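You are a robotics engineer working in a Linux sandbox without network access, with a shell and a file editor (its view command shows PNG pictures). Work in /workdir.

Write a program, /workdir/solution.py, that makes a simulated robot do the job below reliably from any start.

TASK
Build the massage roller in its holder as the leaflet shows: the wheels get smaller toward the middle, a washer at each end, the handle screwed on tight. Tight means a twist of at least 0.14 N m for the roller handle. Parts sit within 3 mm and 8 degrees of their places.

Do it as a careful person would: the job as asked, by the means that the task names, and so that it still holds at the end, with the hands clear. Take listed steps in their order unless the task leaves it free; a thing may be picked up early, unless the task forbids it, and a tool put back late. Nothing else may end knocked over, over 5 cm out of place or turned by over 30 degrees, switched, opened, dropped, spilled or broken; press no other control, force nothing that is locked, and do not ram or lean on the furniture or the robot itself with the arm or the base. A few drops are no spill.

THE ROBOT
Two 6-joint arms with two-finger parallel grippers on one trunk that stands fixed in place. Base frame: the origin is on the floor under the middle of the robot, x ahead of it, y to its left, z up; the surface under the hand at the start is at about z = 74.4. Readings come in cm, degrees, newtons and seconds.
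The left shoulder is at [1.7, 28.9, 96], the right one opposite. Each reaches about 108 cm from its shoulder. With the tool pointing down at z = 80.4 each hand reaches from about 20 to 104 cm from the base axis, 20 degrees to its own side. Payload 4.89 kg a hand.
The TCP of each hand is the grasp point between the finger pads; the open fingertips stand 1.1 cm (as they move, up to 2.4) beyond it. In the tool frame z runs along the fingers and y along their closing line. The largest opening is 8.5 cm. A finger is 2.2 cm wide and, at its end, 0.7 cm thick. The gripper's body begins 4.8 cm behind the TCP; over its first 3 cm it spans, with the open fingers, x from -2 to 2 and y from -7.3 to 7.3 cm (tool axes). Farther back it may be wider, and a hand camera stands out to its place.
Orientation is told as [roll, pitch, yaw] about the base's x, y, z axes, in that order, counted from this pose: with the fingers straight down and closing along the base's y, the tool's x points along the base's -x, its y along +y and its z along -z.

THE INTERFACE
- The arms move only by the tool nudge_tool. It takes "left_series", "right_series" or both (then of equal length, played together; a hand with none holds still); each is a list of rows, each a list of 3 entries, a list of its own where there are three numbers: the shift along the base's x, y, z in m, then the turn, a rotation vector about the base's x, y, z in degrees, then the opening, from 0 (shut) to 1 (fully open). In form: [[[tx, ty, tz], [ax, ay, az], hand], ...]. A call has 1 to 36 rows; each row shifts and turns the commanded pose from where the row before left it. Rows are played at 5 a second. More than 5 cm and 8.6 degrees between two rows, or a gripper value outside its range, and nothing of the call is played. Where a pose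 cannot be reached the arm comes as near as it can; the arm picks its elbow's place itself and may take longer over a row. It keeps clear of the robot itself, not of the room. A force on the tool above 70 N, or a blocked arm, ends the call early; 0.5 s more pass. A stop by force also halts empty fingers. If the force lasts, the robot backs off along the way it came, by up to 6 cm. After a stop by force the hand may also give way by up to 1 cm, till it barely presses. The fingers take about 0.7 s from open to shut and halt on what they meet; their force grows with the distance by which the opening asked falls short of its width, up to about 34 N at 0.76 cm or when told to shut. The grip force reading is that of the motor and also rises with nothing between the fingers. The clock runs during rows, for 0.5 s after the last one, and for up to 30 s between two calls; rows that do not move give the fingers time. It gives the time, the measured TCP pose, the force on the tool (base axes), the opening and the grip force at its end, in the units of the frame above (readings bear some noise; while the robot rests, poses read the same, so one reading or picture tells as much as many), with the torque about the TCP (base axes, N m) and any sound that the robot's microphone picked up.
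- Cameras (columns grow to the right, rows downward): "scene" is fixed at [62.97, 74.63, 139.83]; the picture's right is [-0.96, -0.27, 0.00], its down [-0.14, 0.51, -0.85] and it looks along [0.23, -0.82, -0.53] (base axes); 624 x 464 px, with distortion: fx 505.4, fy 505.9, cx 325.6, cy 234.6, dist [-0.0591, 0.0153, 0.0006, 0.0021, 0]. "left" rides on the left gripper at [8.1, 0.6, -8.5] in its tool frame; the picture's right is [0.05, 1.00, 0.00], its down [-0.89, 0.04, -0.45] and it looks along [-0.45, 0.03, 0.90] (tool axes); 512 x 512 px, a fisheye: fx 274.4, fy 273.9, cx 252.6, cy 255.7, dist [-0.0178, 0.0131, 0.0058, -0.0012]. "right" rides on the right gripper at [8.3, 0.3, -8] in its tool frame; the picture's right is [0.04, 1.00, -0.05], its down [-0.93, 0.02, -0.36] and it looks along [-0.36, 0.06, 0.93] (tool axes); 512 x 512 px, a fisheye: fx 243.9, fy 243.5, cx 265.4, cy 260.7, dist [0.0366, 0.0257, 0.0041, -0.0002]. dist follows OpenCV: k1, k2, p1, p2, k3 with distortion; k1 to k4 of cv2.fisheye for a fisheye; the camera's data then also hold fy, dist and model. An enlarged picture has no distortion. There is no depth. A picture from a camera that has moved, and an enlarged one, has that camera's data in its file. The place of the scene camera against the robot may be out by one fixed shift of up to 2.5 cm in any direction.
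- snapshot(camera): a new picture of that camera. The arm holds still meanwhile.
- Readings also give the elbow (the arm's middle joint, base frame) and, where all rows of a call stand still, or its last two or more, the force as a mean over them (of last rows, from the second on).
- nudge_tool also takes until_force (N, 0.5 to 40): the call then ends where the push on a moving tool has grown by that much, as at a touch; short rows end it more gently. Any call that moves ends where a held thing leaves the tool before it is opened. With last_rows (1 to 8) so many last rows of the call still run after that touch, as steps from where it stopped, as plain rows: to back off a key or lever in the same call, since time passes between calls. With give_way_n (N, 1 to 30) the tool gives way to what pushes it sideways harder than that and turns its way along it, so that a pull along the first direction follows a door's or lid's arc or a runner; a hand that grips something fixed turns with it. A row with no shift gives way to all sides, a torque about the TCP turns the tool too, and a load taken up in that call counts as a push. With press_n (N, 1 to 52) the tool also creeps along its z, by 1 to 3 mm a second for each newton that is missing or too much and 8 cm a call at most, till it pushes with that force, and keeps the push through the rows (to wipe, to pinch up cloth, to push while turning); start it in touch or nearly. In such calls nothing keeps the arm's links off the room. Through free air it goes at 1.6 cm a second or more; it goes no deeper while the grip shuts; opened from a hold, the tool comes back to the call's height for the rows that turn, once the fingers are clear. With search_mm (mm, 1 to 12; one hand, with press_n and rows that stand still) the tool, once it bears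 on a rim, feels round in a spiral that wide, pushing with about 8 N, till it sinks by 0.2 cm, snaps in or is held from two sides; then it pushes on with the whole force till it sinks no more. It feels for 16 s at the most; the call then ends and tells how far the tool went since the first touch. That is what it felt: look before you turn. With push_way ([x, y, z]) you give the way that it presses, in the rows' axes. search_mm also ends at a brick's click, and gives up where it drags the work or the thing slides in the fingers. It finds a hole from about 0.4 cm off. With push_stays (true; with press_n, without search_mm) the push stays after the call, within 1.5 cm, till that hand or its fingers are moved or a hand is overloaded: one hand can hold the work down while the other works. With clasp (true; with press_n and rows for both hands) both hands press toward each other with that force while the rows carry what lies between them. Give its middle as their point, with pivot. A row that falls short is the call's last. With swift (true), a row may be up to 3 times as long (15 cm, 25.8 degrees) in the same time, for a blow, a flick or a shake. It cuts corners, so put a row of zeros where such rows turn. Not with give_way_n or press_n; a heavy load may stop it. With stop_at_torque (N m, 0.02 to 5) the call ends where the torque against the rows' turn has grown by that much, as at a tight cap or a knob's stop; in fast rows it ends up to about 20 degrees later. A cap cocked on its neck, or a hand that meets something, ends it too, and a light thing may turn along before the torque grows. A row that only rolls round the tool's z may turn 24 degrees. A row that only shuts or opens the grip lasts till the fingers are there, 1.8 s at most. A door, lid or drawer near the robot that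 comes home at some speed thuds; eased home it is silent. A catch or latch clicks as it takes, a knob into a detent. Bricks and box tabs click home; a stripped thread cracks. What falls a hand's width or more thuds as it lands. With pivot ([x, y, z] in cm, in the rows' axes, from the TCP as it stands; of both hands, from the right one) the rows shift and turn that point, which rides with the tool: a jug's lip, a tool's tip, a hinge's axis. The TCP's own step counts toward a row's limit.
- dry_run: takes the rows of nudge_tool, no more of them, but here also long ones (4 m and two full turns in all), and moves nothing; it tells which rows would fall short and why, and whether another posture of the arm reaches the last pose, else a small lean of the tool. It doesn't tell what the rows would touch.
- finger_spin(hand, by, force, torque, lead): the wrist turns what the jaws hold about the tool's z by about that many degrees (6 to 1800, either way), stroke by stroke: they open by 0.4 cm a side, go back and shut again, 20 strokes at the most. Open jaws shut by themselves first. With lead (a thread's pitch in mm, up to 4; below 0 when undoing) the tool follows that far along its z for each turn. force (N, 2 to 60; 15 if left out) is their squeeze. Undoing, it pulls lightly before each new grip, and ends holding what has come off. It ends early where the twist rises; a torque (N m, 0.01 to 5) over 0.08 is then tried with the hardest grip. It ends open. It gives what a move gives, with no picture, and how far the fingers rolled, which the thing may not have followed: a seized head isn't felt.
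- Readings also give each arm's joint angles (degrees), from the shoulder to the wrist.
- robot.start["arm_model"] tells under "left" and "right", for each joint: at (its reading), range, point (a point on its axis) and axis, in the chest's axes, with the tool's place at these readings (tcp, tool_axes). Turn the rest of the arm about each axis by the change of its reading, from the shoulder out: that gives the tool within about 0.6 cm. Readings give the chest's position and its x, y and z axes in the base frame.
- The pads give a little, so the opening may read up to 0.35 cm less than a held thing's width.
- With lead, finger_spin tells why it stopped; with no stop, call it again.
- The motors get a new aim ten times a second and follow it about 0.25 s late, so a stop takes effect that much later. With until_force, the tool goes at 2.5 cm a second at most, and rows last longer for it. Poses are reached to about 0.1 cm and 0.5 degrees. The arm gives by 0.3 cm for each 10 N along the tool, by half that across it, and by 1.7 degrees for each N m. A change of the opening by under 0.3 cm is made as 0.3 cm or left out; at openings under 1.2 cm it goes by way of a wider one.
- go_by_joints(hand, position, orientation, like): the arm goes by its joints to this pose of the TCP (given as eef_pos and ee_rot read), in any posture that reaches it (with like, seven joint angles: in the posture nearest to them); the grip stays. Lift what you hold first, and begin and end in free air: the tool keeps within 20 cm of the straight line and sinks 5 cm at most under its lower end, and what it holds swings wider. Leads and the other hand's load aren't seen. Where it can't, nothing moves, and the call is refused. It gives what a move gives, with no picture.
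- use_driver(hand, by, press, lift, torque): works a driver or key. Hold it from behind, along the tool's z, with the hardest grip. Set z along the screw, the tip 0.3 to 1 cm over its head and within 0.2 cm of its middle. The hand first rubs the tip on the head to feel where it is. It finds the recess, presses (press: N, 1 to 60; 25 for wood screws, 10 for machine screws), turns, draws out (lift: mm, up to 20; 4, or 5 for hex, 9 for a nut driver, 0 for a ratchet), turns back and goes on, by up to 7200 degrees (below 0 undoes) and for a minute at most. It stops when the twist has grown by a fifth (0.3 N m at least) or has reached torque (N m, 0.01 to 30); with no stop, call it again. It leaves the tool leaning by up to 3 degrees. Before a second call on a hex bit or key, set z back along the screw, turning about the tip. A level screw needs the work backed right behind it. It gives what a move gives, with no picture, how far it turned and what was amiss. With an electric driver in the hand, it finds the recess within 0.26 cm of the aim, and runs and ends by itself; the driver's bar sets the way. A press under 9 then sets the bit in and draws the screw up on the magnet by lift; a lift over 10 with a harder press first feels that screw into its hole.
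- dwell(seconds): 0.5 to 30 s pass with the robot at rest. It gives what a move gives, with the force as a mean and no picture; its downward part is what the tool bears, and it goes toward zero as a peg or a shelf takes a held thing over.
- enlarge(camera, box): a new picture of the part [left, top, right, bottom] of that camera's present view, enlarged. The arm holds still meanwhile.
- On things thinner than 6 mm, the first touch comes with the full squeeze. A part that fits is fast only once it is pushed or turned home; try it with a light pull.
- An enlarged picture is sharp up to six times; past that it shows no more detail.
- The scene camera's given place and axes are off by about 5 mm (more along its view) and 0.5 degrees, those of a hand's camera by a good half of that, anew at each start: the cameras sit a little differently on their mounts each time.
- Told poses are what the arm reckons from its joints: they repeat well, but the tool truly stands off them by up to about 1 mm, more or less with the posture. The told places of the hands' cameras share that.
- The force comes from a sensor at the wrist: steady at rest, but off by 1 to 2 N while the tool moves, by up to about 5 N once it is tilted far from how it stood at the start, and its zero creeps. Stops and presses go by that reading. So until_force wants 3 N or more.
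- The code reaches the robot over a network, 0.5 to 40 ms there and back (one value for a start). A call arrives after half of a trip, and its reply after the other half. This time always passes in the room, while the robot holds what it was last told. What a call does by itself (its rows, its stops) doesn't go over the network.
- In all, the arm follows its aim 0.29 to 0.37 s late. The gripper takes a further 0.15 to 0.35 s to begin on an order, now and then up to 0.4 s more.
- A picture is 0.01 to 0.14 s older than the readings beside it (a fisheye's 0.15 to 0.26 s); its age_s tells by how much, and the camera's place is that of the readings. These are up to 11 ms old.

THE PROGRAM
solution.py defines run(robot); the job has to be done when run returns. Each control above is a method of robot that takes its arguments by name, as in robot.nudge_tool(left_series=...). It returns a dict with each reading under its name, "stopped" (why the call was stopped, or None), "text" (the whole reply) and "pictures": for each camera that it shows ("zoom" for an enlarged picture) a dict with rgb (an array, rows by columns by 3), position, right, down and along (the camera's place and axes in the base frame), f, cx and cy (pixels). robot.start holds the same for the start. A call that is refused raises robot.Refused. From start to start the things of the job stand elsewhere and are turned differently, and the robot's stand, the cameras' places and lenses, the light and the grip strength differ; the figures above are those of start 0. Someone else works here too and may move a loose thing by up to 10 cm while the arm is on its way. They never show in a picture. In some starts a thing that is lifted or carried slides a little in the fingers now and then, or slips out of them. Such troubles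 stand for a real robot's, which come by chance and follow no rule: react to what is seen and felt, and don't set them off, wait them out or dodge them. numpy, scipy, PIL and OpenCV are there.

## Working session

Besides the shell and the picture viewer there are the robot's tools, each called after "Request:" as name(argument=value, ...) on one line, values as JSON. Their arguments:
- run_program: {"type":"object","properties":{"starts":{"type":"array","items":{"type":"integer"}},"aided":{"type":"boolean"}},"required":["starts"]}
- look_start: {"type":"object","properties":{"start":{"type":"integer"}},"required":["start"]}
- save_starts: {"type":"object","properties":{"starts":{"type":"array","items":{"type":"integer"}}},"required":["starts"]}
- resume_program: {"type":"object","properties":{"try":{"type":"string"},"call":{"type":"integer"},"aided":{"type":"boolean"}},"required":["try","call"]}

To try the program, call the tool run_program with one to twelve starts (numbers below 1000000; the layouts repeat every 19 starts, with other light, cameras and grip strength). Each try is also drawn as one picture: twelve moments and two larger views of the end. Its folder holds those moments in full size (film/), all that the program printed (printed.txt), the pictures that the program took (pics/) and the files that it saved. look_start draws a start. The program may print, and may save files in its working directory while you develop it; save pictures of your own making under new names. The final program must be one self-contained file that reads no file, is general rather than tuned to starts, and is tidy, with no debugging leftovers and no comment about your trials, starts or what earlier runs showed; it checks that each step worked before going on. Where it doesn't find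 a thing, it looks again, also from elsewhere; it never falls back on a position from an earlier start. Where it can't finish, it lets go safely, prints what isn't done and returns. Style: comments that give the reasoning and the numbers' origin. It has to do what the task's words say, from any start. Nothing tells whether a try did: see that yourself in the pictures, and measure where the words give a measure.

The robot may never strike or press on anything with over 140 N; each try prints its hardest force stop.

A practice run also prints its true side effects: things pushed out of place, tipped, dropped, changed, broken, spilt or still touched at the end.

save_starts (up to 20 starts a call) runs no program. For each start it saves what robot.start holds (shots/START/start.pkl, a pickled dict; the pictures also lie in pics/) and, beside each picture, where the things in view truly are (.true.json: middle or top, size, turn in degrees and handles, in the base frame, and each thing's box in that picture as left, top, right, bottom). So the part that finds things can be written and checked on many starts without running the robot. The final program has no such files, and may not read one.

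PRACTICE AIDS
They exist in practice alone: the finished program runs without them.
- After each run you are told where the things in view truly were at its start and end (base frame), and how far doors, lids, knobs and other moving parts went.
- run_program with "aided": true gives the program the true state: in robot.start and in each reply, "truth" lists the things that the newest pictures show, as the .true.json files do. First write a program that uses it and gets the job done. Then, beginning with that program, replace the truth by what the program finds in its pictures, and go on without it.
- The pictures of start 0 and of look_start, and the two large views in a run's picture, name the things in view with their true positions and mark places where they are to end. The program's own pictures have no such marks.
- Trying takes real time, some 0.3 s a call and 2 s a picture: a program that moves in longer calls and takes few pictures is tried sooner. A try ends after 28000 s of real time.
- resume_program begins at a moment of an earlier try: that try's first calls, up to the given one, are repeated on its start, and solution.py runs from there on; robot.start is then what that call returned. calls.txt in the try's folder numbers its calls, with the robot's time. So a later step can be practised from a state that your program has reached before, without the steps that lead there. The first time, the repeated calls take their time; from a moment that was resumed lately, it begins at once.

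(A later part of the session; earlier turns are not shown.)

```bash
        posts += [(*disc.place, self.scale * disc.kind.radius) for disc in self.discs if disc is not but]
        handle = self.handle
        if handle and handle is not but:
            top = self.mat.z + self.scale * (HANDLE_LENGTH if handle.standing else HANDLE_FLATS)
            for along in [0] if handle.standing else (-2.3, -1.15, 0, 1.15, 2.3):
                posts.append((*at_height(handle.place + along * level(handle.axis), top), 1.5))
        return np.array(posts)

    def clearance(self, middles, radii, but=None):
        posts = self.posts(but)
        aside = np.linalg.norm(middles[:, None, :2] - posts[:, :2], axis=-1) - posts[:, 3]
        above = middles[:, None, 2] - posts[:, 2]
        return float((np.hypot(np.maximum(aside, 0), np.maximum(above, 0)) - radii[:, None]).min())

    def is_free(self, arm, pose):
        hull = arm.hull(pose, max(arm.width, arm.opening))
        if hull is None:
            return False
        middles, radii = hull
        if arm.load:
            middles = np.vstack([middles, pose.tcp + pose.axes @ arm.load.middle])
            radii = np.append(radii, arm.load.radius)
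        return self.tip is None or self.clearance(middles, radii) > 0.9

    def parking(self, arm):
        """Beside the mat's near corner and above the rod, out of the other arm's way."""
        return Pose(self.mat.middle + [-18, -36 * arm.inward, 30], arm.easy_heading, 10.0)

    def travel(self, arm, goal):
        """Up, across and down, as low as the way is free: what slips then has less far to fall."""
        hub = replace(self.parking(arm), lean=0.0)
        for by_hub in (False, True):   # half a turn of the wrist needs the room near the robot
            for height in (8, 13, 19, 25, 28, 31):
                first, last = (pose.no_lower_than(self.mat.z + height) for pose in (arm.pose, goal))
                between = [replace(hub, heading=pose.heading) for pose in (first, last)] if by_hub else []
                route = [first, *between, last]
                if all(self.is_free(arm, pose) for a, b in zip(route, route[1:]) for pose in a.steps_to(b, 1.5)):
                    arm.move(*route, goal)
                    return
        raise Setback(f"no free way for the {arm.side} arm")

    def park(self, arm):
        if arm in self.working:
            self.travel(arm, self.parking(arm))
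            self.working.remove(arm)

    def call(self, arm):
        """Give this arm the mat to itself."""
        for other in self.arms:
            if other is not arm:
                self.park(other)
        self.working.add(arm)
        return arm

    def arm_for(self, place):
        """The arm on this side of the rod, which never has to reach across it."""
        return self.arms[0] if place[1] > self.tip[1] else self.arms[1]

    def easiest(self, arm, poses, width=FULL_OPENING, but=None, rise=0.0):
        """Of these poses, the reachable one with room round the hand and the least turn of the wrist."""
        rated = []
        for pose in poses:
            hull = arm.hull(pose, width)
            if hull is None or arm.wrist(pose.shifted(UP * rise)) is None:
                continue
            middles, radii = hull
            room = self.clearance(middles, radii + 0.3 * (radii > 1) + 0.7 * (radii > 2.2), but)
            if room < -0.25 or (middles[:, 2] - radii)[radii > 1].min() < self.mat.z + 0.5:
                continue
            sunk = middles[:, 2] - radii < self.mat.z - 0.1
            if sunk.any():   # fingers that go down to the table must miss the mat's edge
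                room = min(room, (self.off_mat(middles) - radii)[sunk].min())
            # The leaflet leans back behind the mat, by about 0.45 for each cm of height.
            behind = self.mat.local(middles)[:, 0] + radii - 0.45 * (middles[:, 2] - self.mat.z) - MAT_HALF[0]
            cost = -8 * min(room, 0.7) + max(behind.max() - 2, 0) + abs(pose.heading - arm.easy_heading) / 90
            rated.append((cost, pose))
        if not rated:
            raise Setback(f"the {arm.side} hand has no room or reach there")
        return min(rated, key=lambda entry: entry[0])[1]

    def look_down(self, arm, place, height, half):
        """A picture from straight above place."""
        arm.opening = FULL_OPENING
        poses = [Pose.placing(arm.camera_place, place + UP * height, heading, LEAN) for heading in range(0, 361, 15)]
        self.travel(arm, self.easiest(arm, [pose for pose in poses if self.is_free(arm, pose)]))
        return arm.look(place, half)

    def free_spots(self, arm, room):
        """Places well on the mat, on this arm's side, with this much room; the handiest first."""
        spots = [self.mat.point(ahead, -arm.inward * aside) for ahead in range(-8, 9, 2) for aside in range(10, 25, 2)]
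        spots.sort(key=lambda spot: apart(spot, self.mat.point(-4, -14 * arm.inward)))
        return [at_height(spot, arm.mat_z) for spot in spots if self.clearance(spot[None], np.zeros(1)) > room]

    # ----- Finding things -----

    def overhead(self, arm, place):
        """The camera 40 above place; with this small lean the fingers hide nothing near it."""
        return Pose.placing(arm.camera_place, place + 40 * UP, arm.easy_heading, 10.0)

    def find_mat(self):
        """Find the mat roughly. The work lies ahead, about between the hands."""
        between = np.array([76, np.mean([arm.pose.tcp[1] for arm in self.arms]), TABLE_GUESS + MAT_THICKNESS])
        self.working.update(self.arms)
        for shift in ([0, 0, 0], [-6, 10, 0], [-6, -10, 0], [4, 0, 0]):
            for arm in self.arms:
                arm.move(self.overhead(arm, between + shift + [0, -20 * arm.inward, 0]))
            for arm in self.arms:
                self.mat = Mat.around(mat_outline(arm.snapshot(), between + shift, 48), between[2])
                if self.mat:
                    self.tip = self.mat.point(HOLDER_AHEAD, 0) + UP * TIP_HEIGHT
                    return
        raise GiveUp("the work board was not found")

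    def calibrate(self, arm):
        """Measure the rod's tip and the camera's mounting error together, from several sides.

        The tip's bright face and the holder's white top are sharp circles, one above the other.
        """
        self.call(arm)
        tip, holder = self.tip, at_height(self.tip, self.mat.z + self.scale * HOLDER_HEIGHT)
        back = at_height(arm.pivot - tip, 0) / apart(arm.pivot, tip)
        sightings = []

        def misfit(unknown):
            error, marks = unknown[:6], unknown[6:].reshape(2, 3)
            misses = [(View(view.picture, error).pixels(marks[mark]) - pixel) / view.picture["f"]
                      * np.linalg.norm(marks[mark] - view.picture["position"]) for view, mark, pixel in sightings]
            # Sightings are good to 0.2 mm; the mount is off by about 3 mm and 0.3 degrees.
            return np.concatenate([np.ravel(misses) / 0.02, error[:3] / 0.3, error[3:] / 0.005])

        for turn, lean, aside in ((0, LEAN, 0), (0, LEAN, 5), (80, 30, 3), (30, 5, 3), (0, 55, 0)):
            # Where the arm is stretched, a pose nearer to the easy one has to do.
            poses = [Pose.placing(arm.camera_place, tip + 18 * UP + aside * back,
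                                  arm.easy_heading + arm.inward * (10 + share * turn), LEAN + share * (lean - LEAN))
                     for share in np.linspace(1, 0, 11)]
            pose = next((pose for pose in poses if self.is_free(arm, pose)), None)
            if pose is None:
                continue
            self.travel(arm, pose)
            view = arm.look(tip, 5.5)
            foot = find_circle(view, holder, (0.88 * HOLDER_RADIUS, 1.12 * HOLDER_RADIUS), 4, bright=True)
            if foot is None:
                continue
            top = find_circle(view, at_height(foot, tip[2]), (0.8 * TIP_RADIUS, 1.2 * TIP_RADIUS), 0.8, bright=True)
            if top is None:
                continue
            if not sightings:
                tip, holder = top, foot
            sightings += [(view, 0, view.pixels(top)), (view, 1, view.pixels(foot))]
        if len(sightings) < 8:
            raise Setback("the rod was not seen from enough sides")
        fit = optimize.least_squares(misfit, np.concatenate([arm.mount_error, tip, holder]),
                                     loss="soft_l1", f_scale=2, x_scale="jac")
        if np.abs(fit.fun).max() > 6:
            raise Setback("the sightings of the rod disagree")
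        arm.mount_error, arm.tip, holder = fit.x[:6], fit.x[6:9], fit.x[9:]
        self.tip = arm.tip
        self.scale = (arm.tip[2] - holder[2]) / (TIP_HEIGHT - HOLDER_HEIGHT)
        arm.mat_z = holder[2] - self.scale * HOLDER_HEIGHT
        self.mat = replace(self.mat, middle=at_height(self.mat.middle, arm.mat_z))

    def measure_mat(self):
        """The mat's exact place and each camera's colour cast, now that heights are known."""
        places = [self.mat.point(0, -16 * arm.inward) for arm in self.arms]
        views = [self.overview(arm, place) for arm, place in zip(self.arms, places)]
        mat = Mat.around(np.vstack([mat_outline(view, place, 22) for view, place in zip(views, places)]), self.mat.z)
        if mat is None:
            raise Setback("the mat's outline was not clear")
        self.mat = mat
        for arm, view, place in zip(self.arms, views, places):
            points, colours = view.plan(place, 18, 0.3)
            arm.neutral = float(np.median(warmth(colours)[abs(self.off_mat(points) - 2) < 1]))
            self.note(arm, view, place, 22)

    def touch_mat(self, arm):
        """The mat's height by touch: a washer leaves the fingers only a millimetre or two to spare."""
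        self.call(arm)
        arm.opening = 3.0
        corner = np.array([-1.1, 0, fingertip(arm.opening)])
        for spot in self.free_spots(arm, 3.0)[::4][:4]:
            pose = self.easiest(arm, [Pose.placing(corner, spot, heading, LEAN) for heading in range(0, 361, 15)], 3.0)
            self.travel(arm, pose.shifted(3.5 * UP))
            touched = arm.feel(pose.shifted(-0.6 * UP), step=0.25)
            z = arm.where(corner)[2]
            arm.move(pose.shifted(6 * UP))
            if touched and abs(z - spot[2]) < 0.5:
                arm.mat_z = z
                return
        raise Setback("the mat was not felt where it was seen")

    def overview(self, arm, place):
        self.call(arm)
        arm.opening = FULL_OPENING
        pose = self.overhead(arm, place)
        while arm.wrist(pose) is None and pose.tcp[0] > 50:   # too far out: look from nearer by
            pose = pose.shifted([-2, 0, 0])
        self.travel(arm, pose)
        return arm.look(place, 23)

    def other_wood(self):
        """Circles that cover the wheels and the axle, to tell the handle from them."""
        top = self.tip[2] + self.seat(self.threaded)
        axle = [(at_height(self.tip, z), 3.0 + 0.12 * (z - self.mat.z)) for z in np.linspace(self.mat.z + 3, top, 12)]
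        return axle + [(disc.place, disc.kind.radius + 0.5) for disc in self.discs if disc.kind is not WASHER]

    def note(self, arm, view, place, half):
        """Enter the loose things that this view shows within half of place; gives the discs."""
        middle = at_height(place, self.mat.z + 1.2)
        found = []
        for disc in find_discs(view, middle, half, arm.neutral):
            ground = self.mat.z - MAT_THICKNESS * (self.off_mat(disc.place) > disc.kind.radius)
            disc.place = view.slide(disc.place, ground + self.scale * disc.kind.thickness)
            # Parts on the rod show along the rod's own image.
            on_rod = min(apart(disc.place, view.slide(at_height(self.tip, z), disc.place[2]))
                         for z in np.linspace(self.mat.z, self.tip[2], 60)) < 1.5
            if not on_rod:
                found.append(disc)
        self.discs = found + [old for old in self.discs if all(apart(old.place, new.place) > 2 for new in found)]
        for handle in find_handles(view, middle, half, arm.neutral, self.other_wood()):
            if self.off_mat(handle.place) < 14:
                if self.handle is None or self.off_mat(handle.place) < max(self.off_mat(self.handle.place) + 1, 5):
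                    self.handle = handle
                    break
        return found

    def survey(self, enough):
        """Look the table over afresh, from more and more places, till enough() holds."""
        self.discs, self.handle = [], None
        for ahead, aside in ((0, 16), (-7, 5), (14, 12), (-2, 38), (18, 38)):
            for arm in sorted(self.arms, key=lambda arm: arm not in self.working):
                place = self.mat.point(ahead, -aside * arm.inward)
                self.note(arm, self.overview(arm, place), place, 22)
            if enough():
                return True
        return False

    def loose(self, kind):
        return [disc for disc in self.discs if disc.kind is kind]

    # ----- Taking and putting down -----

    def close_on(self, arm, pose, name, middle, radius, height, widths):
        """Go down round a thing, grip it and lift it. widths: the range that the grip must read."""
        if arm.feel(pose):
            if arm.pose.tcp[2] > pose.tcp[2] + 0.65:
                raise Setback(f"a finger met something beside the {name}")
            arm.move(arm.pose.shifted(0.25 * UP))   # the fingertips come forward as they shut
        arm.grip(0)
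        if not widths[0] < arm.width < widths[1]:
            raise Setback(f"the grip missed the {name}")
        arm.load = Load(name, arm.width, (middle - arm.pose.tcp) @ arm.axes * [1, 0, 1], radius, height)
        arm.move(arm.pose.shifted(4 * UP))

    def let_go(self, arm):
        arm.load = None
        arm.grip(min(FULL_OPENING, arm.width + FINGER_ROOM + 0.3))

    def lower_onto_mat(self, arm, pose):
        """Set the load down at this pose by touch, let go and rise."""
        self.travel(arm, pose.shifted(3 * UP))
        arm.feel(pose.shifted(-0.8 * UP), step=0.2)
        place = arm.where(arm.load.middle)
        self.let_go(arm)
        arm.move(arm.pose.shifted(7 * UP))
        return place

    def put_down(self, arm):
        """Put the load on a free part of the mat, as it is held."""
        load = arm.load
        poses = [Pose.placing(load.middle, spot + UP * load.height, heading, arm.pose.lean)
                 for spot in self.free_spots(arm, load.radius + 1)[:8]
                 for heading in (arm.pose.heading, arm.easy_heading, arm.easy_heading + 45 * arm.inward)]
        return self.lower_onto_mat(arm, self.easiest(arm, poses, load.width + 2, rise=7))

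    # ----- Wheels and washers -----

    def take_disc(self, disc):
        """Look at the disc again, pick it up, and give the arm that holds it."""
        arm, kind = self.call(self.arm_for(disc.place)), disc.kind
        view = self.look_down(arm, at_height(disc.place, self.mat.z), 40, 14)
        self.discs = [other for other in self.discs if other is not disc]
        seen = [other for other in self.note(arm, view, disc.place, 13) if other.kind is kind]
        if not seen:
            raise Setback(f"the {kind.name} is no longer where it lay")
        disc = min(seen, key=lambda other: apart(other.place, disc.place))
        radius, thickness = self.scale * kind.radius, self.scale * kind.thickness

        # With its middle past the mat's edge a disc lies on the table, or leans on that edge.
        beyond = self.off_mat(disc.place)
        ground = arm.mat_z - self.scale * MAT_THICKNESS * (beyond > 0.05)
        leaning = -0.1 < beyond < radius + 0.2
        # The pads' lowest corners go level with the disc's middle, just clear of the ground.
        corner = np.array([-1.0, 0, fingertip(2 * radius)])
        gap = 0.17 if kind is WASHER else 0.27
        width = 2 * radius + FINGER_ROOM
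        pose = self.easiest(arm, [Pose.placing(corner, at_height(disc.place, ground + gap), heading, LEAN)
                                  for heading in range(-30, 391, 6)], width, but=disc, rise=8)
        arm.opening = width
        self.travel(arm, pose.shifted(4 * UP))
        face = at_height(disc.place, ground + thickness)
        hole = find_circle(arm.look(face, 3), face, HOLE_RADII, 0.6, bright=False)
        if hole is None:
            raise Setback(f"the {kind.name} is no longer under the hand")
        self.discs = [other for other in self.discs if other is not disc]
        # Between teeth the grip reads up to 0.5 less than the diameter.
        self.close_on(arm, pose.shifted(hole - face), kind.name, hole - UP * thickness / 2, radius,
                      thickness / 2, (2 * radius - 0.65, 2 * radius + 0.25))
        return arm, leaning

    def thread(self, arm, kind):
        """Bring the held disc's hole over the rod and lower it to its seat. False if it won't go on."""
        half = UP * self.scale * kind.thickness / 2
        over = self.easiest(arm, [Pose.placing(arm.load.middle, arm.tip + 4.5 * UP, heading, LEAN)
                                  for heading in range(15, 346, 10)], arm.width)
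        self.travel(arm, over)
        for _ in range(3):
            # The disc may have shifted in the fingers, so its hole is measured last thing.
            arm.move(Pose.placing(arm.load.middle, arm.tip + half + 1.5 * UP, over.heading, LEAN))
            face = arm.where(arm.load.middle) + half
            hole = find_circle(arm.look(face, 2), face, HOLE_RADII, 1.0, bright=False)
            if hole is None:
                break
            arm.load.middle = (hole - half - arm.pose.tcp) @ arm.axes
            on_tip = Pose.placing(arm.load.middle, arm.tip + half, over.heading, LEAN)
            if not arm.feel(on_tip.shifted(0.7 * UP)) and not arm.feel(on_tip.shifted(-1.2 * UP), 6, step=0.2):
                self.run_down(arm, on_tip)
                return True
        arm.move(over)
        return False

    def run_down(self, arm, on_tip):
        """Lower the threaded disc along the rod, let go and leave upward."""
        seat = self.seat(self.threaded)
        # The camera rides over the rod, so the two lowest parts slide their last bit by themselves.
        deepest = arm.tip[2] + 2.5 - (on_tip.tcp + on_tip.axes @ arm.camera_place)[2]
        arm.load = None   # once on the rod it can only end up on the stack
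        self.threaded += 1
        if not arm.feel(on_tip.shifted(UP * max(seat + 0.6, deepest)), 8, step=0.5) and seat > deepest:
            arm.feel(on_tip.shifted(UP * (seat - 0.15)), step=0.15)
        self.let_go(arm)
        arm.move(on_tip.shifted(4 * UP))

    def add_disc(self):
        """Put the next part of the leaflet's order on the rod."""
        kind = ORDER[self.threaded]
        if not self.loose(kind) and not self.survey(lambda: self.loose(kind)):
            raise GiveUp(f"no {kind.name} was found")
        disc = min(self.loose(kind), key=lambda disc: self.arm_for(disc.place) not in self.working)
        for _ in range(3):
            arm, leaning = self.take_disc(disc)
            if not leaning and self.thread(arm, kind):
                return
            # It sits askew in the fingers: laid on the mat it is level again.
            disc = Disc(kind, at_height(self.put_down(arm), self.mat.z + self.scale * kind.thickness))
            self.discs.append(disc)
        raise Setback(f"the {kind.name} does not go on the rod")

    # ----- The handle -----

    def see_handle(self, arm):
        """Measure the handle from straight above."""
        for height in (40, 24, 24, 24):
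            middle = at_height(self.handle.place, arm.mat_z + self.scale * HANDLE_FLATS / 2)
            half = 14 if height > 30 else 7
            view = self.look_down(arm, middle, height, half)
            seen = find_handles(view, middle, half, arm.neutral, self.other_wood())
            if not seen:
                break
            self.handle = handle = seen[0]
            if handle.standing:
                handle.place = view.slide(handle.place, arm.mat_z + self.scale * HANDLE_LENGTH)
            if height < 30 and apart(handle.place, middle) < 0.7:
                return view
        self.handle = None
        raise Setback("the handle is no longer where it was")

    def bored_end(self, arm):
        """The direction in which the lying handle's bore opens, from a slanting look at one end."""
        handle = self.handle
        middle = handle.place - UP * MAT_THICKNESS * np.clip(self.off_mat(handle.place) / 3, 0, 1)
        # The camera stands off the end and faces it, so that the fingers are out of the way.
        poses = [Pose.placing(arm.camera_place, middle + 15 * level(end) + 19 * UP, heading, LEAN)
                 for end in (handle.axis, handle.axis + 180) for heading in range(0, 361, 15)
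                 if level(end) @ level(heading) < -0.55]
        arm.opening = FULL_OPENING
        self.travel(arm, self.easiest(arm, [pose for pose in poses if self.is_free(arm, pose)]))
        end = handle.axis + 180 * (level(handle.axis) @ level(arm.pose.heading) > 0)
        face = middle + level(end) * self.scale * HANDLE_LENGTH / 2
        bored = bore_contrast(arm.look(face, 3), face, level(end)) > 0.15
        return end if bored else end + 180

    def take_handle(self, arm, pose, width):
        handle = self.handle
        height = self.scale * (HANDLE_LENGTH if handle.standing else HANDLE_FLATS) / 2
        arm.opening = width
        self.travel(arm, pose.shifted(UP * (7 if handle.standing else 4)))
        self.handle = None
        self.close_on(arm, pose, "handle", at_height(handle.place, arm.mat_z + height), 3.6, height,
                      (self.scale * HANDLE_FLATS - 0.3, self.scale * HANDLE_CORNERS + 0.2))

    def stand_handle(self, arm):
        """Stand the lying handle on its bored end, or else lay it where that can be done."""
        bore = self.bored_end(arm)
        handle, pad = self.handle, np.array([0, 0, 1.4])
        width = HANDLE_CORNERS + 1.8
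        handy = 180 - 80 * arm.inward   # fingers pointing inward: the wrist stays high at any lean
        # Taken with the camera's side 20 degrees low and tipped by a quarter turn, it stands upright.
        hold = handle.place - 1.2 * level(bore) + 0.2 * UP
        pose = Pose.placing(pad, hold, (bore + 180) % 360, -20.0)
        hull = arm.hull(pose, width)
        if (abs(pose.heading - handy) < 100 and self.off_mat(handle.place) < -1 and hull
                and self.clearance(*hull, but=handle) > 1.2 and self.is_free(arm, pose.shifted(8 * UP))):
            lean, height, length = 70.0, HANDLE_LENGTH / 2, HANDLE_CORNERS
            headings = [handy + turn for turn in (0, -15, 15)]
        else:
            hold = handle.place + UP * (0.3 - MAT_THICKNESS * np.clip(self.off_mat(handle.place) / 3, 0, 1))
            poses = [Pose.placing(pad, hold, handle.axis + 180 * half_turns + slack, lean)
                     for lean in (0.0, 20.0, LEAN) for half_turns in range(-2, 4) for slack in (0, -9, 9)]
            pose = self.easiest(arm, poses, width, but=handle, rise=8)
            lean, height, length = pose.lean, HANDLE_FLATS / 2, HANDLE_LENGTH
            headings = [handy if level(bore) @ level(pose.heading) < 0 else (handy + 180) % 360]
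        self.take_handle(arm, pose, width)
        arm.load.height = self.scale * height
        poses = [Pose.placing(arm.load.middle, spot + UP * arm.load.height, heading, lean)
                 for heading in headings[:1] for spot in self.free_spots(arm, 11)[:12]]
        place = self.lower_onto_mat(arm, self.easiest(arm, poses, width, rise=7))
        self.handle = Handle(place, length, HANDLE_CORNERS, handy, 0.0)

    def mount_handle(self, arm):
        """Take the standing handle from above by two flats and set its bore on the rod."""
        handle, length = self.handle, self.scale * HANDLE_LENGTH
        depth = 2.7   # of the TCP under the handle's top: the fingertips end 1.6 above its foot
        width = HANDLE_CORNERS + 1.8
        # Near heading 180 the wrist has room for the strokes either way.
        poses = [Pose(handle.place - depth * UP, heading, 0.0) for heading in handle.corner % 60 + np.arange(60, 300, 60)]
        pose = self.easiest(arm, [pose for pose in poses if abs(pose.heading - 180) < 65], width, but=handle, rise=8)
        self.take_handle(arm, pose, width)
        on_tip = replace(pose, tcp=arm.tip + UP * (length - depth))
        self.travel(arm, on_tip.shifted(1.5 * UP))
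        arm.move(on_tip.shifted(1.2 * UP))
        arm.feel(on_tip.shifted(-(LEAD_IN + 0.3) * UP), step=0.15)
        if arm.pose.tcp[2] > on_tip.tcp[2] - LEAD_IN / 2:
            arm.hold_still(3, press_n=6, search_mm=4)
        if arm.pose.tcp[2] > on_tip.tcp[2] - LEAD_IN / 2:
            raise Setback("the handle's bore did not find the rod")

    def screw_handle(self, arm):
        """Spin the handle down, then prove the twist with a small turn in a hard grip."""
        arm.load = None
        for _ in range(4):
            reply = arm.read(self.robot.finger_spin(hand=arm.side, by=1800, force=15, torque=TWIST_ASKED, lead=PITCH_MM))
            arm.opening = arm.width
            if not reply["stopped"]:
                continue
            arm.grip(0)
            slack = arm.twist
            arm.play([(np.zeros(3), -2 * UP)] * 4 + [(np.zeros(3), np.zeros(3))] * 4)
            twist = arm.twist - slack
            self.let_go(arm)
            if twist > TWIST_PROVED:
                self.tight = True
                break
        self.leave_handle(arm)
        if not self.tight:
            raise GiveUp("the handle does not tighten")

    def leave_handle(self, arm):
        """Draw the open fingers off sideways: the stretched arm may not reach high enough to lift off."""
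        arm.grip(FULL_OPENING)
        way = level(arm.pose.heading)
        way *= np.sign(way @ (arm.pivot - arm.pose.tcp))
        arm.move(arm.pose.shifted(3 * way + UP), arm.pose.shifted(9 * way + 7 * UP))

    def add_handle(self):
        builder = min(self.arms, key=lambda arm: apart(arm.pivot, self.tip))
        for _ in range(5):
            if self.handle is None and not self.survey(lambda: self.handle):
                raise GiveUp("the handle was not found")
            arm = self.call(builder if self.handle.standing else self.arm_for(self.handle.place))
            view = self.see_handle(arm)
            if not self.handle.standing:
                self.stand_handle(arm)
            elif arm is builder:
                if bore_contrast(view, self.handle.place, UP) > 0.15:
                    raise GiveUp("the handle stands on its closed end")
                self.mount_handle(arm)
                self.screw_handle(arm)
                return
        raise Setback("the handle could not be stood up")

    # ----- The whole -----

    def clear_hands(self):
        """Put down whatever is held and lift the hands out from among the parts."""
        for arm in self.working:
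            if arm.load and arm.width > arm.load.width - 0.8:
                arm.move(arm.pose.shifted(2 * UP))
                self.put_down(arm)
            else:
                self.let_go(arm)
                arm.move(arm.pose.no_lower_than(self.mat.z + 10))

    def persist(self, step, *args):
        """Do a step; after a setback, clear the hands and try it again."""
        for attempt in range(ATTEMPTS):
            try:
                if attempt and self.mat:
                    self.clear_hands()
                return step(*args)
            except Setback as setback:
                print(f"Trying again: {setback}.")
        raise GiveUp("a step failed again and again")

    def build(self):
        self.persist(self.find_mat)
        for arm in self.arms:
            self.persist(self.calibrate, arm)
        self.persist(self.measure_mat)
        for arm in reversed(self.arms):
            self.persist(self.touch_mat, arm)
        while self.threaded < len(ORDER):
            self.persist(self.add_disc)
        self.persist(self.add_handle)

    def withdraw(self):
        if self.mat:
            self.clear_hands()
            for arm in self.arms:
                self.park(arm)


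def run(robot):
    job = Job(robot)
    for stage in (job.build, job.withdraw):
        try:
            stage()
        except (GiveUp, Setback, robot.Refused) as reason:
            print(f"Stopped: {reason}.")
    if job.tight:
        print("The roller is built and its handle is tight.")
    else:
        missing = [kind.name for kind in ORDER[job.threaded:]] + ["handle screwed on tight"]
        print("Not done: " + ", ".join(missing) + ".")
E
cat > dev/wrap.py <<'E'


# ===== development wrapper =====
import pickle as _pk, traceback as _tb
_run=run
_S={'n':0,'truth':[],'shots':[],'log':open('log.txt','w')}
def _L(*a): print(*a,file=_S['log'],flush=True)
np.set_printoptions(precision=2,suppress=True,linewidth=200)
class _Rb:
    def __init__(s,r): s._r=r;s.start=r.start;s.Refused=r.Refused
    def __getattr__(s,name):
        f=getattr(s._r,name)
        def g(**kw):
            _S['n']+=1
            r=f(**kw)
            who=[x.name for x in _tb.extract_stack() if x.name not in('g','w','play','follow','persist','build','run','hold_still','<module>','_run_code','_run_module_as_main','run_path','_run_module_code','<listcomp>')]
            if name in('enlarge','snapshot'):
                p=dict(list(r['pictures'].values())[0]);p['rgb']=cv2.imencode('.png',p['rgb'])[1]
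                _S['truth']=r.get('truth',[])
                _S['shots'].append(dict(n=_S['n'],who=who,pic=p,truth=_S['truth'],side=kw['camera']))
                a=[x for x in _S['job'].arms if x.side==kw['camera']]
                if a:
                    a=a[0];_S['shots'][-1].update(err=a.mount_error.copy(),neutral=a.neutral,tcp=a.pose.tcp,axes=a.axes,width=a.width,mat_z=a.mat_z,scale=_S['job'].scale)
                    held=[(t['name'],t['centre'],t['tilt']) for t in _S['truth'] if a.load and a.load.name in t['name'] and np.linalg.norm(np.array(t['centre'])-a.pose.tcp)<5]
                    _L(_S['n'],name,'/'.join(who),*(['HELD',held,'model',a.where(a.load.middle)] if held else []))
            else:
                sd=kw.get('hand') or ('left' if 'left_series' in kw else 'right')
                extra=[l for l in r['text'].split('\n') if not l.startswith(('left_','right_','chest','time','left joints','right joints','stopped'))]
                _L(_S['n'],r['time'],'/'.join(who),sd[0],r[sd+'_eef_pos'],r[sd+'_ee_rot'],'F',r[sd+'_ft_force'],'Tz',r[sd+'_ft_torque'][2],'w',r[sd+'_gripper_width'],('STOP '+r['stopped'][:130]) if r['stopped'] else '',extra or '')
            return r
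        return g
def _trace(owner,name,fmt):
    f=owner[name] if isinstance(owner,dict) else getattr(owner,name)
    def w(*a,**k):
        try: r=f(*a,**k)
        except (Setback,GiveUp) as e:
            _L('  !!',name,repr(e));raise
        try: _L('  >>',name,fmt(r,*a,**k))
        except Exception as e: _L('  >>',name,'fmt',repr(e))
        return r
    if isinstance(owner,dict): owner[name]=w
    else: setattr(owner,name,w)
def _tr(n): return [(t['centre'],t['foot_top_z'],t['yaw'],t['tilt'],t['size']) for t in _S['truth'] if n in t['name']]
_trace(globals(),'find_circle',lambda r,v,g,*a,**k:(g,r,a))
_trace(globals(),'bore_contrast',lambda r,*a:round(r,2))
_trace(Job,'calibrate',lambda r,j,a:(a.side,'err',a.mount_error[:3],np.degrees(a.mount_error[3:]),'tip',a.tip,'matz',round(a.mat_z,2),'scale',round(j.scale,3),_tr('axle')))
_trace(Job,'touch_mat',lambda r,j,a:(a.side,round(a.mat_z,2)))
_trace(Job,'measure_mat',lambda r,j:(j.mat,[round(a.neutral,2) for a in j.arms],_tr('roller work'),len(j.discs),j.handle))
_trace(Job,'note',lambda r,j,*a:([(d.kind.name,d.place,round(float(j.off_mat(d.place)),2)) for d in r],j.handle))
_trace(Job,'see_handle',lambda r,j,*a:(j.handle,_tr('roller handle')))
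for _n in('add_disc','add_handle','clear_hands','bored_end','survey','thread'): _trace(Job,_n,lambda r,j,*a:(r,j.threaded))
_ji=Job.__init__
def _init(j,r): _S['job']=j;_ji(j,r)
Job.__init__=_init
def run(robot):
    try: _run(_Rb(robot))
    finally: _pk.dump(_S['shots'],open('shots.pkl','wb'))
E
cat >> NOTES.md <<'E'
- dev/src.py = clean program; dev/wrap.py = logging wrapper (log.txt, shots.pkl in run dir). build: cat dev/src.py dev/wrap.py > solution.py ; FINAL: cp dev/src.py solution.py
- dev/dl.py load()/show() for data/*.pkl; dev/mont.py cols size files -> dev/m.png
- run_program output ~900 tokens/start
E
cat dev/src.py dev/wrap.py > solution.py
cd dev; cat > v3.py <<'E'
from dl import *
from src import *
import src
np.set_printoptions(precision=2,suppress=True,linewidth=200)
D=load();bad=0;tot=0;bc=[];amp={}
for k,d in D.items():
    zm=np.median([t['foot_top_z'][0] for t in d['T'] if 'wheel' in t['name']]);neutral={}
    ax=[t for t in d['T'] if 'axle' in t['name']][0];o=[]
    for s in d['shots']:
        v=View(s['pic'],np.zeros(6))
        if s['tag']=='raw':
            m=Mat.around(mat_outline(v,np.array([76,ax['centre'][1]+8,75.15]),48),75.15)
            o.append(m and (m.point(HOLDER_AHEAD,0)-ax['centre'])[:2])
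            p,c=v.plan(at_height(s['tcp'],zm),18,.3);off=(abs(m.local(p))-MAT_HALF).max(-1);neutral[s['side']]=np.median(warmth(c)[abs(off-2.5)<1])
        if s['tag'] in('wide','high'):
            half=22 if s['tag']=='wide' else 12
            for q in find_discs(v,at_height(s['c'],zm+1.2),half,neutral[s['side']]):
                t=min(s['truth'],key=lambda t:apart(t['centre'],q.place));tot+=1
                if apart(t['centre'],q.place)>1.6 or q.kind.name not in t['name']: print('BAD',k,s['tag'],q.kind.name,q.place,t['name'],t['centre'],s['c'])
        if s['tag']=='tip':
            f=find_circle(v,at_height(ax['centre'],zm+3.47),(.88*HOLDER_RADIUS,1.12*HOLDER_RADIUS),2,True);t=find_circle(v,s['c'],(.8*TIP_RADIUS,1.2*TIP_RADIUS),.8,True)
            if f is None or t is None: print('notip',k)
        if s['tag']=='near':
            if find_circle(v,s['c'],HOLE_RADII,.9,False) is None: print('nohole',k,s['t']['name'])
        if s['tag']=='handle':
            h=find_handles(v,s['c'],5,neutral['right'],[])[0];o.append(np.array([h.length,h.width,h.axis]))
        if s['tag']=='end':
            e=level(s['t']['yaw'])*s['e']
            if abs(e@level(h.axis))>.9: bc.append((k,s['e'],round(bore_contrast(v,h.place+e*3.35,e),2)))
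    print(k,*o)
print(tot,bc)
E
python3 v3.py
```

```text
Traceback (most recent call last):
  File "/workdir/dev/v3.py", line 14, in <module>
    p,c=v.plan(at_height(s['tcp'],zm),18,.3);off=(abs(m.local(p))-MAT_HALF).max(-1);neutral[s['side']]=np.median(warmth(c)[abs(off-2.5)<1])
                                                      ^^^^^^^
AttributeError: 'NoneType' object has no attribute 'local'
```

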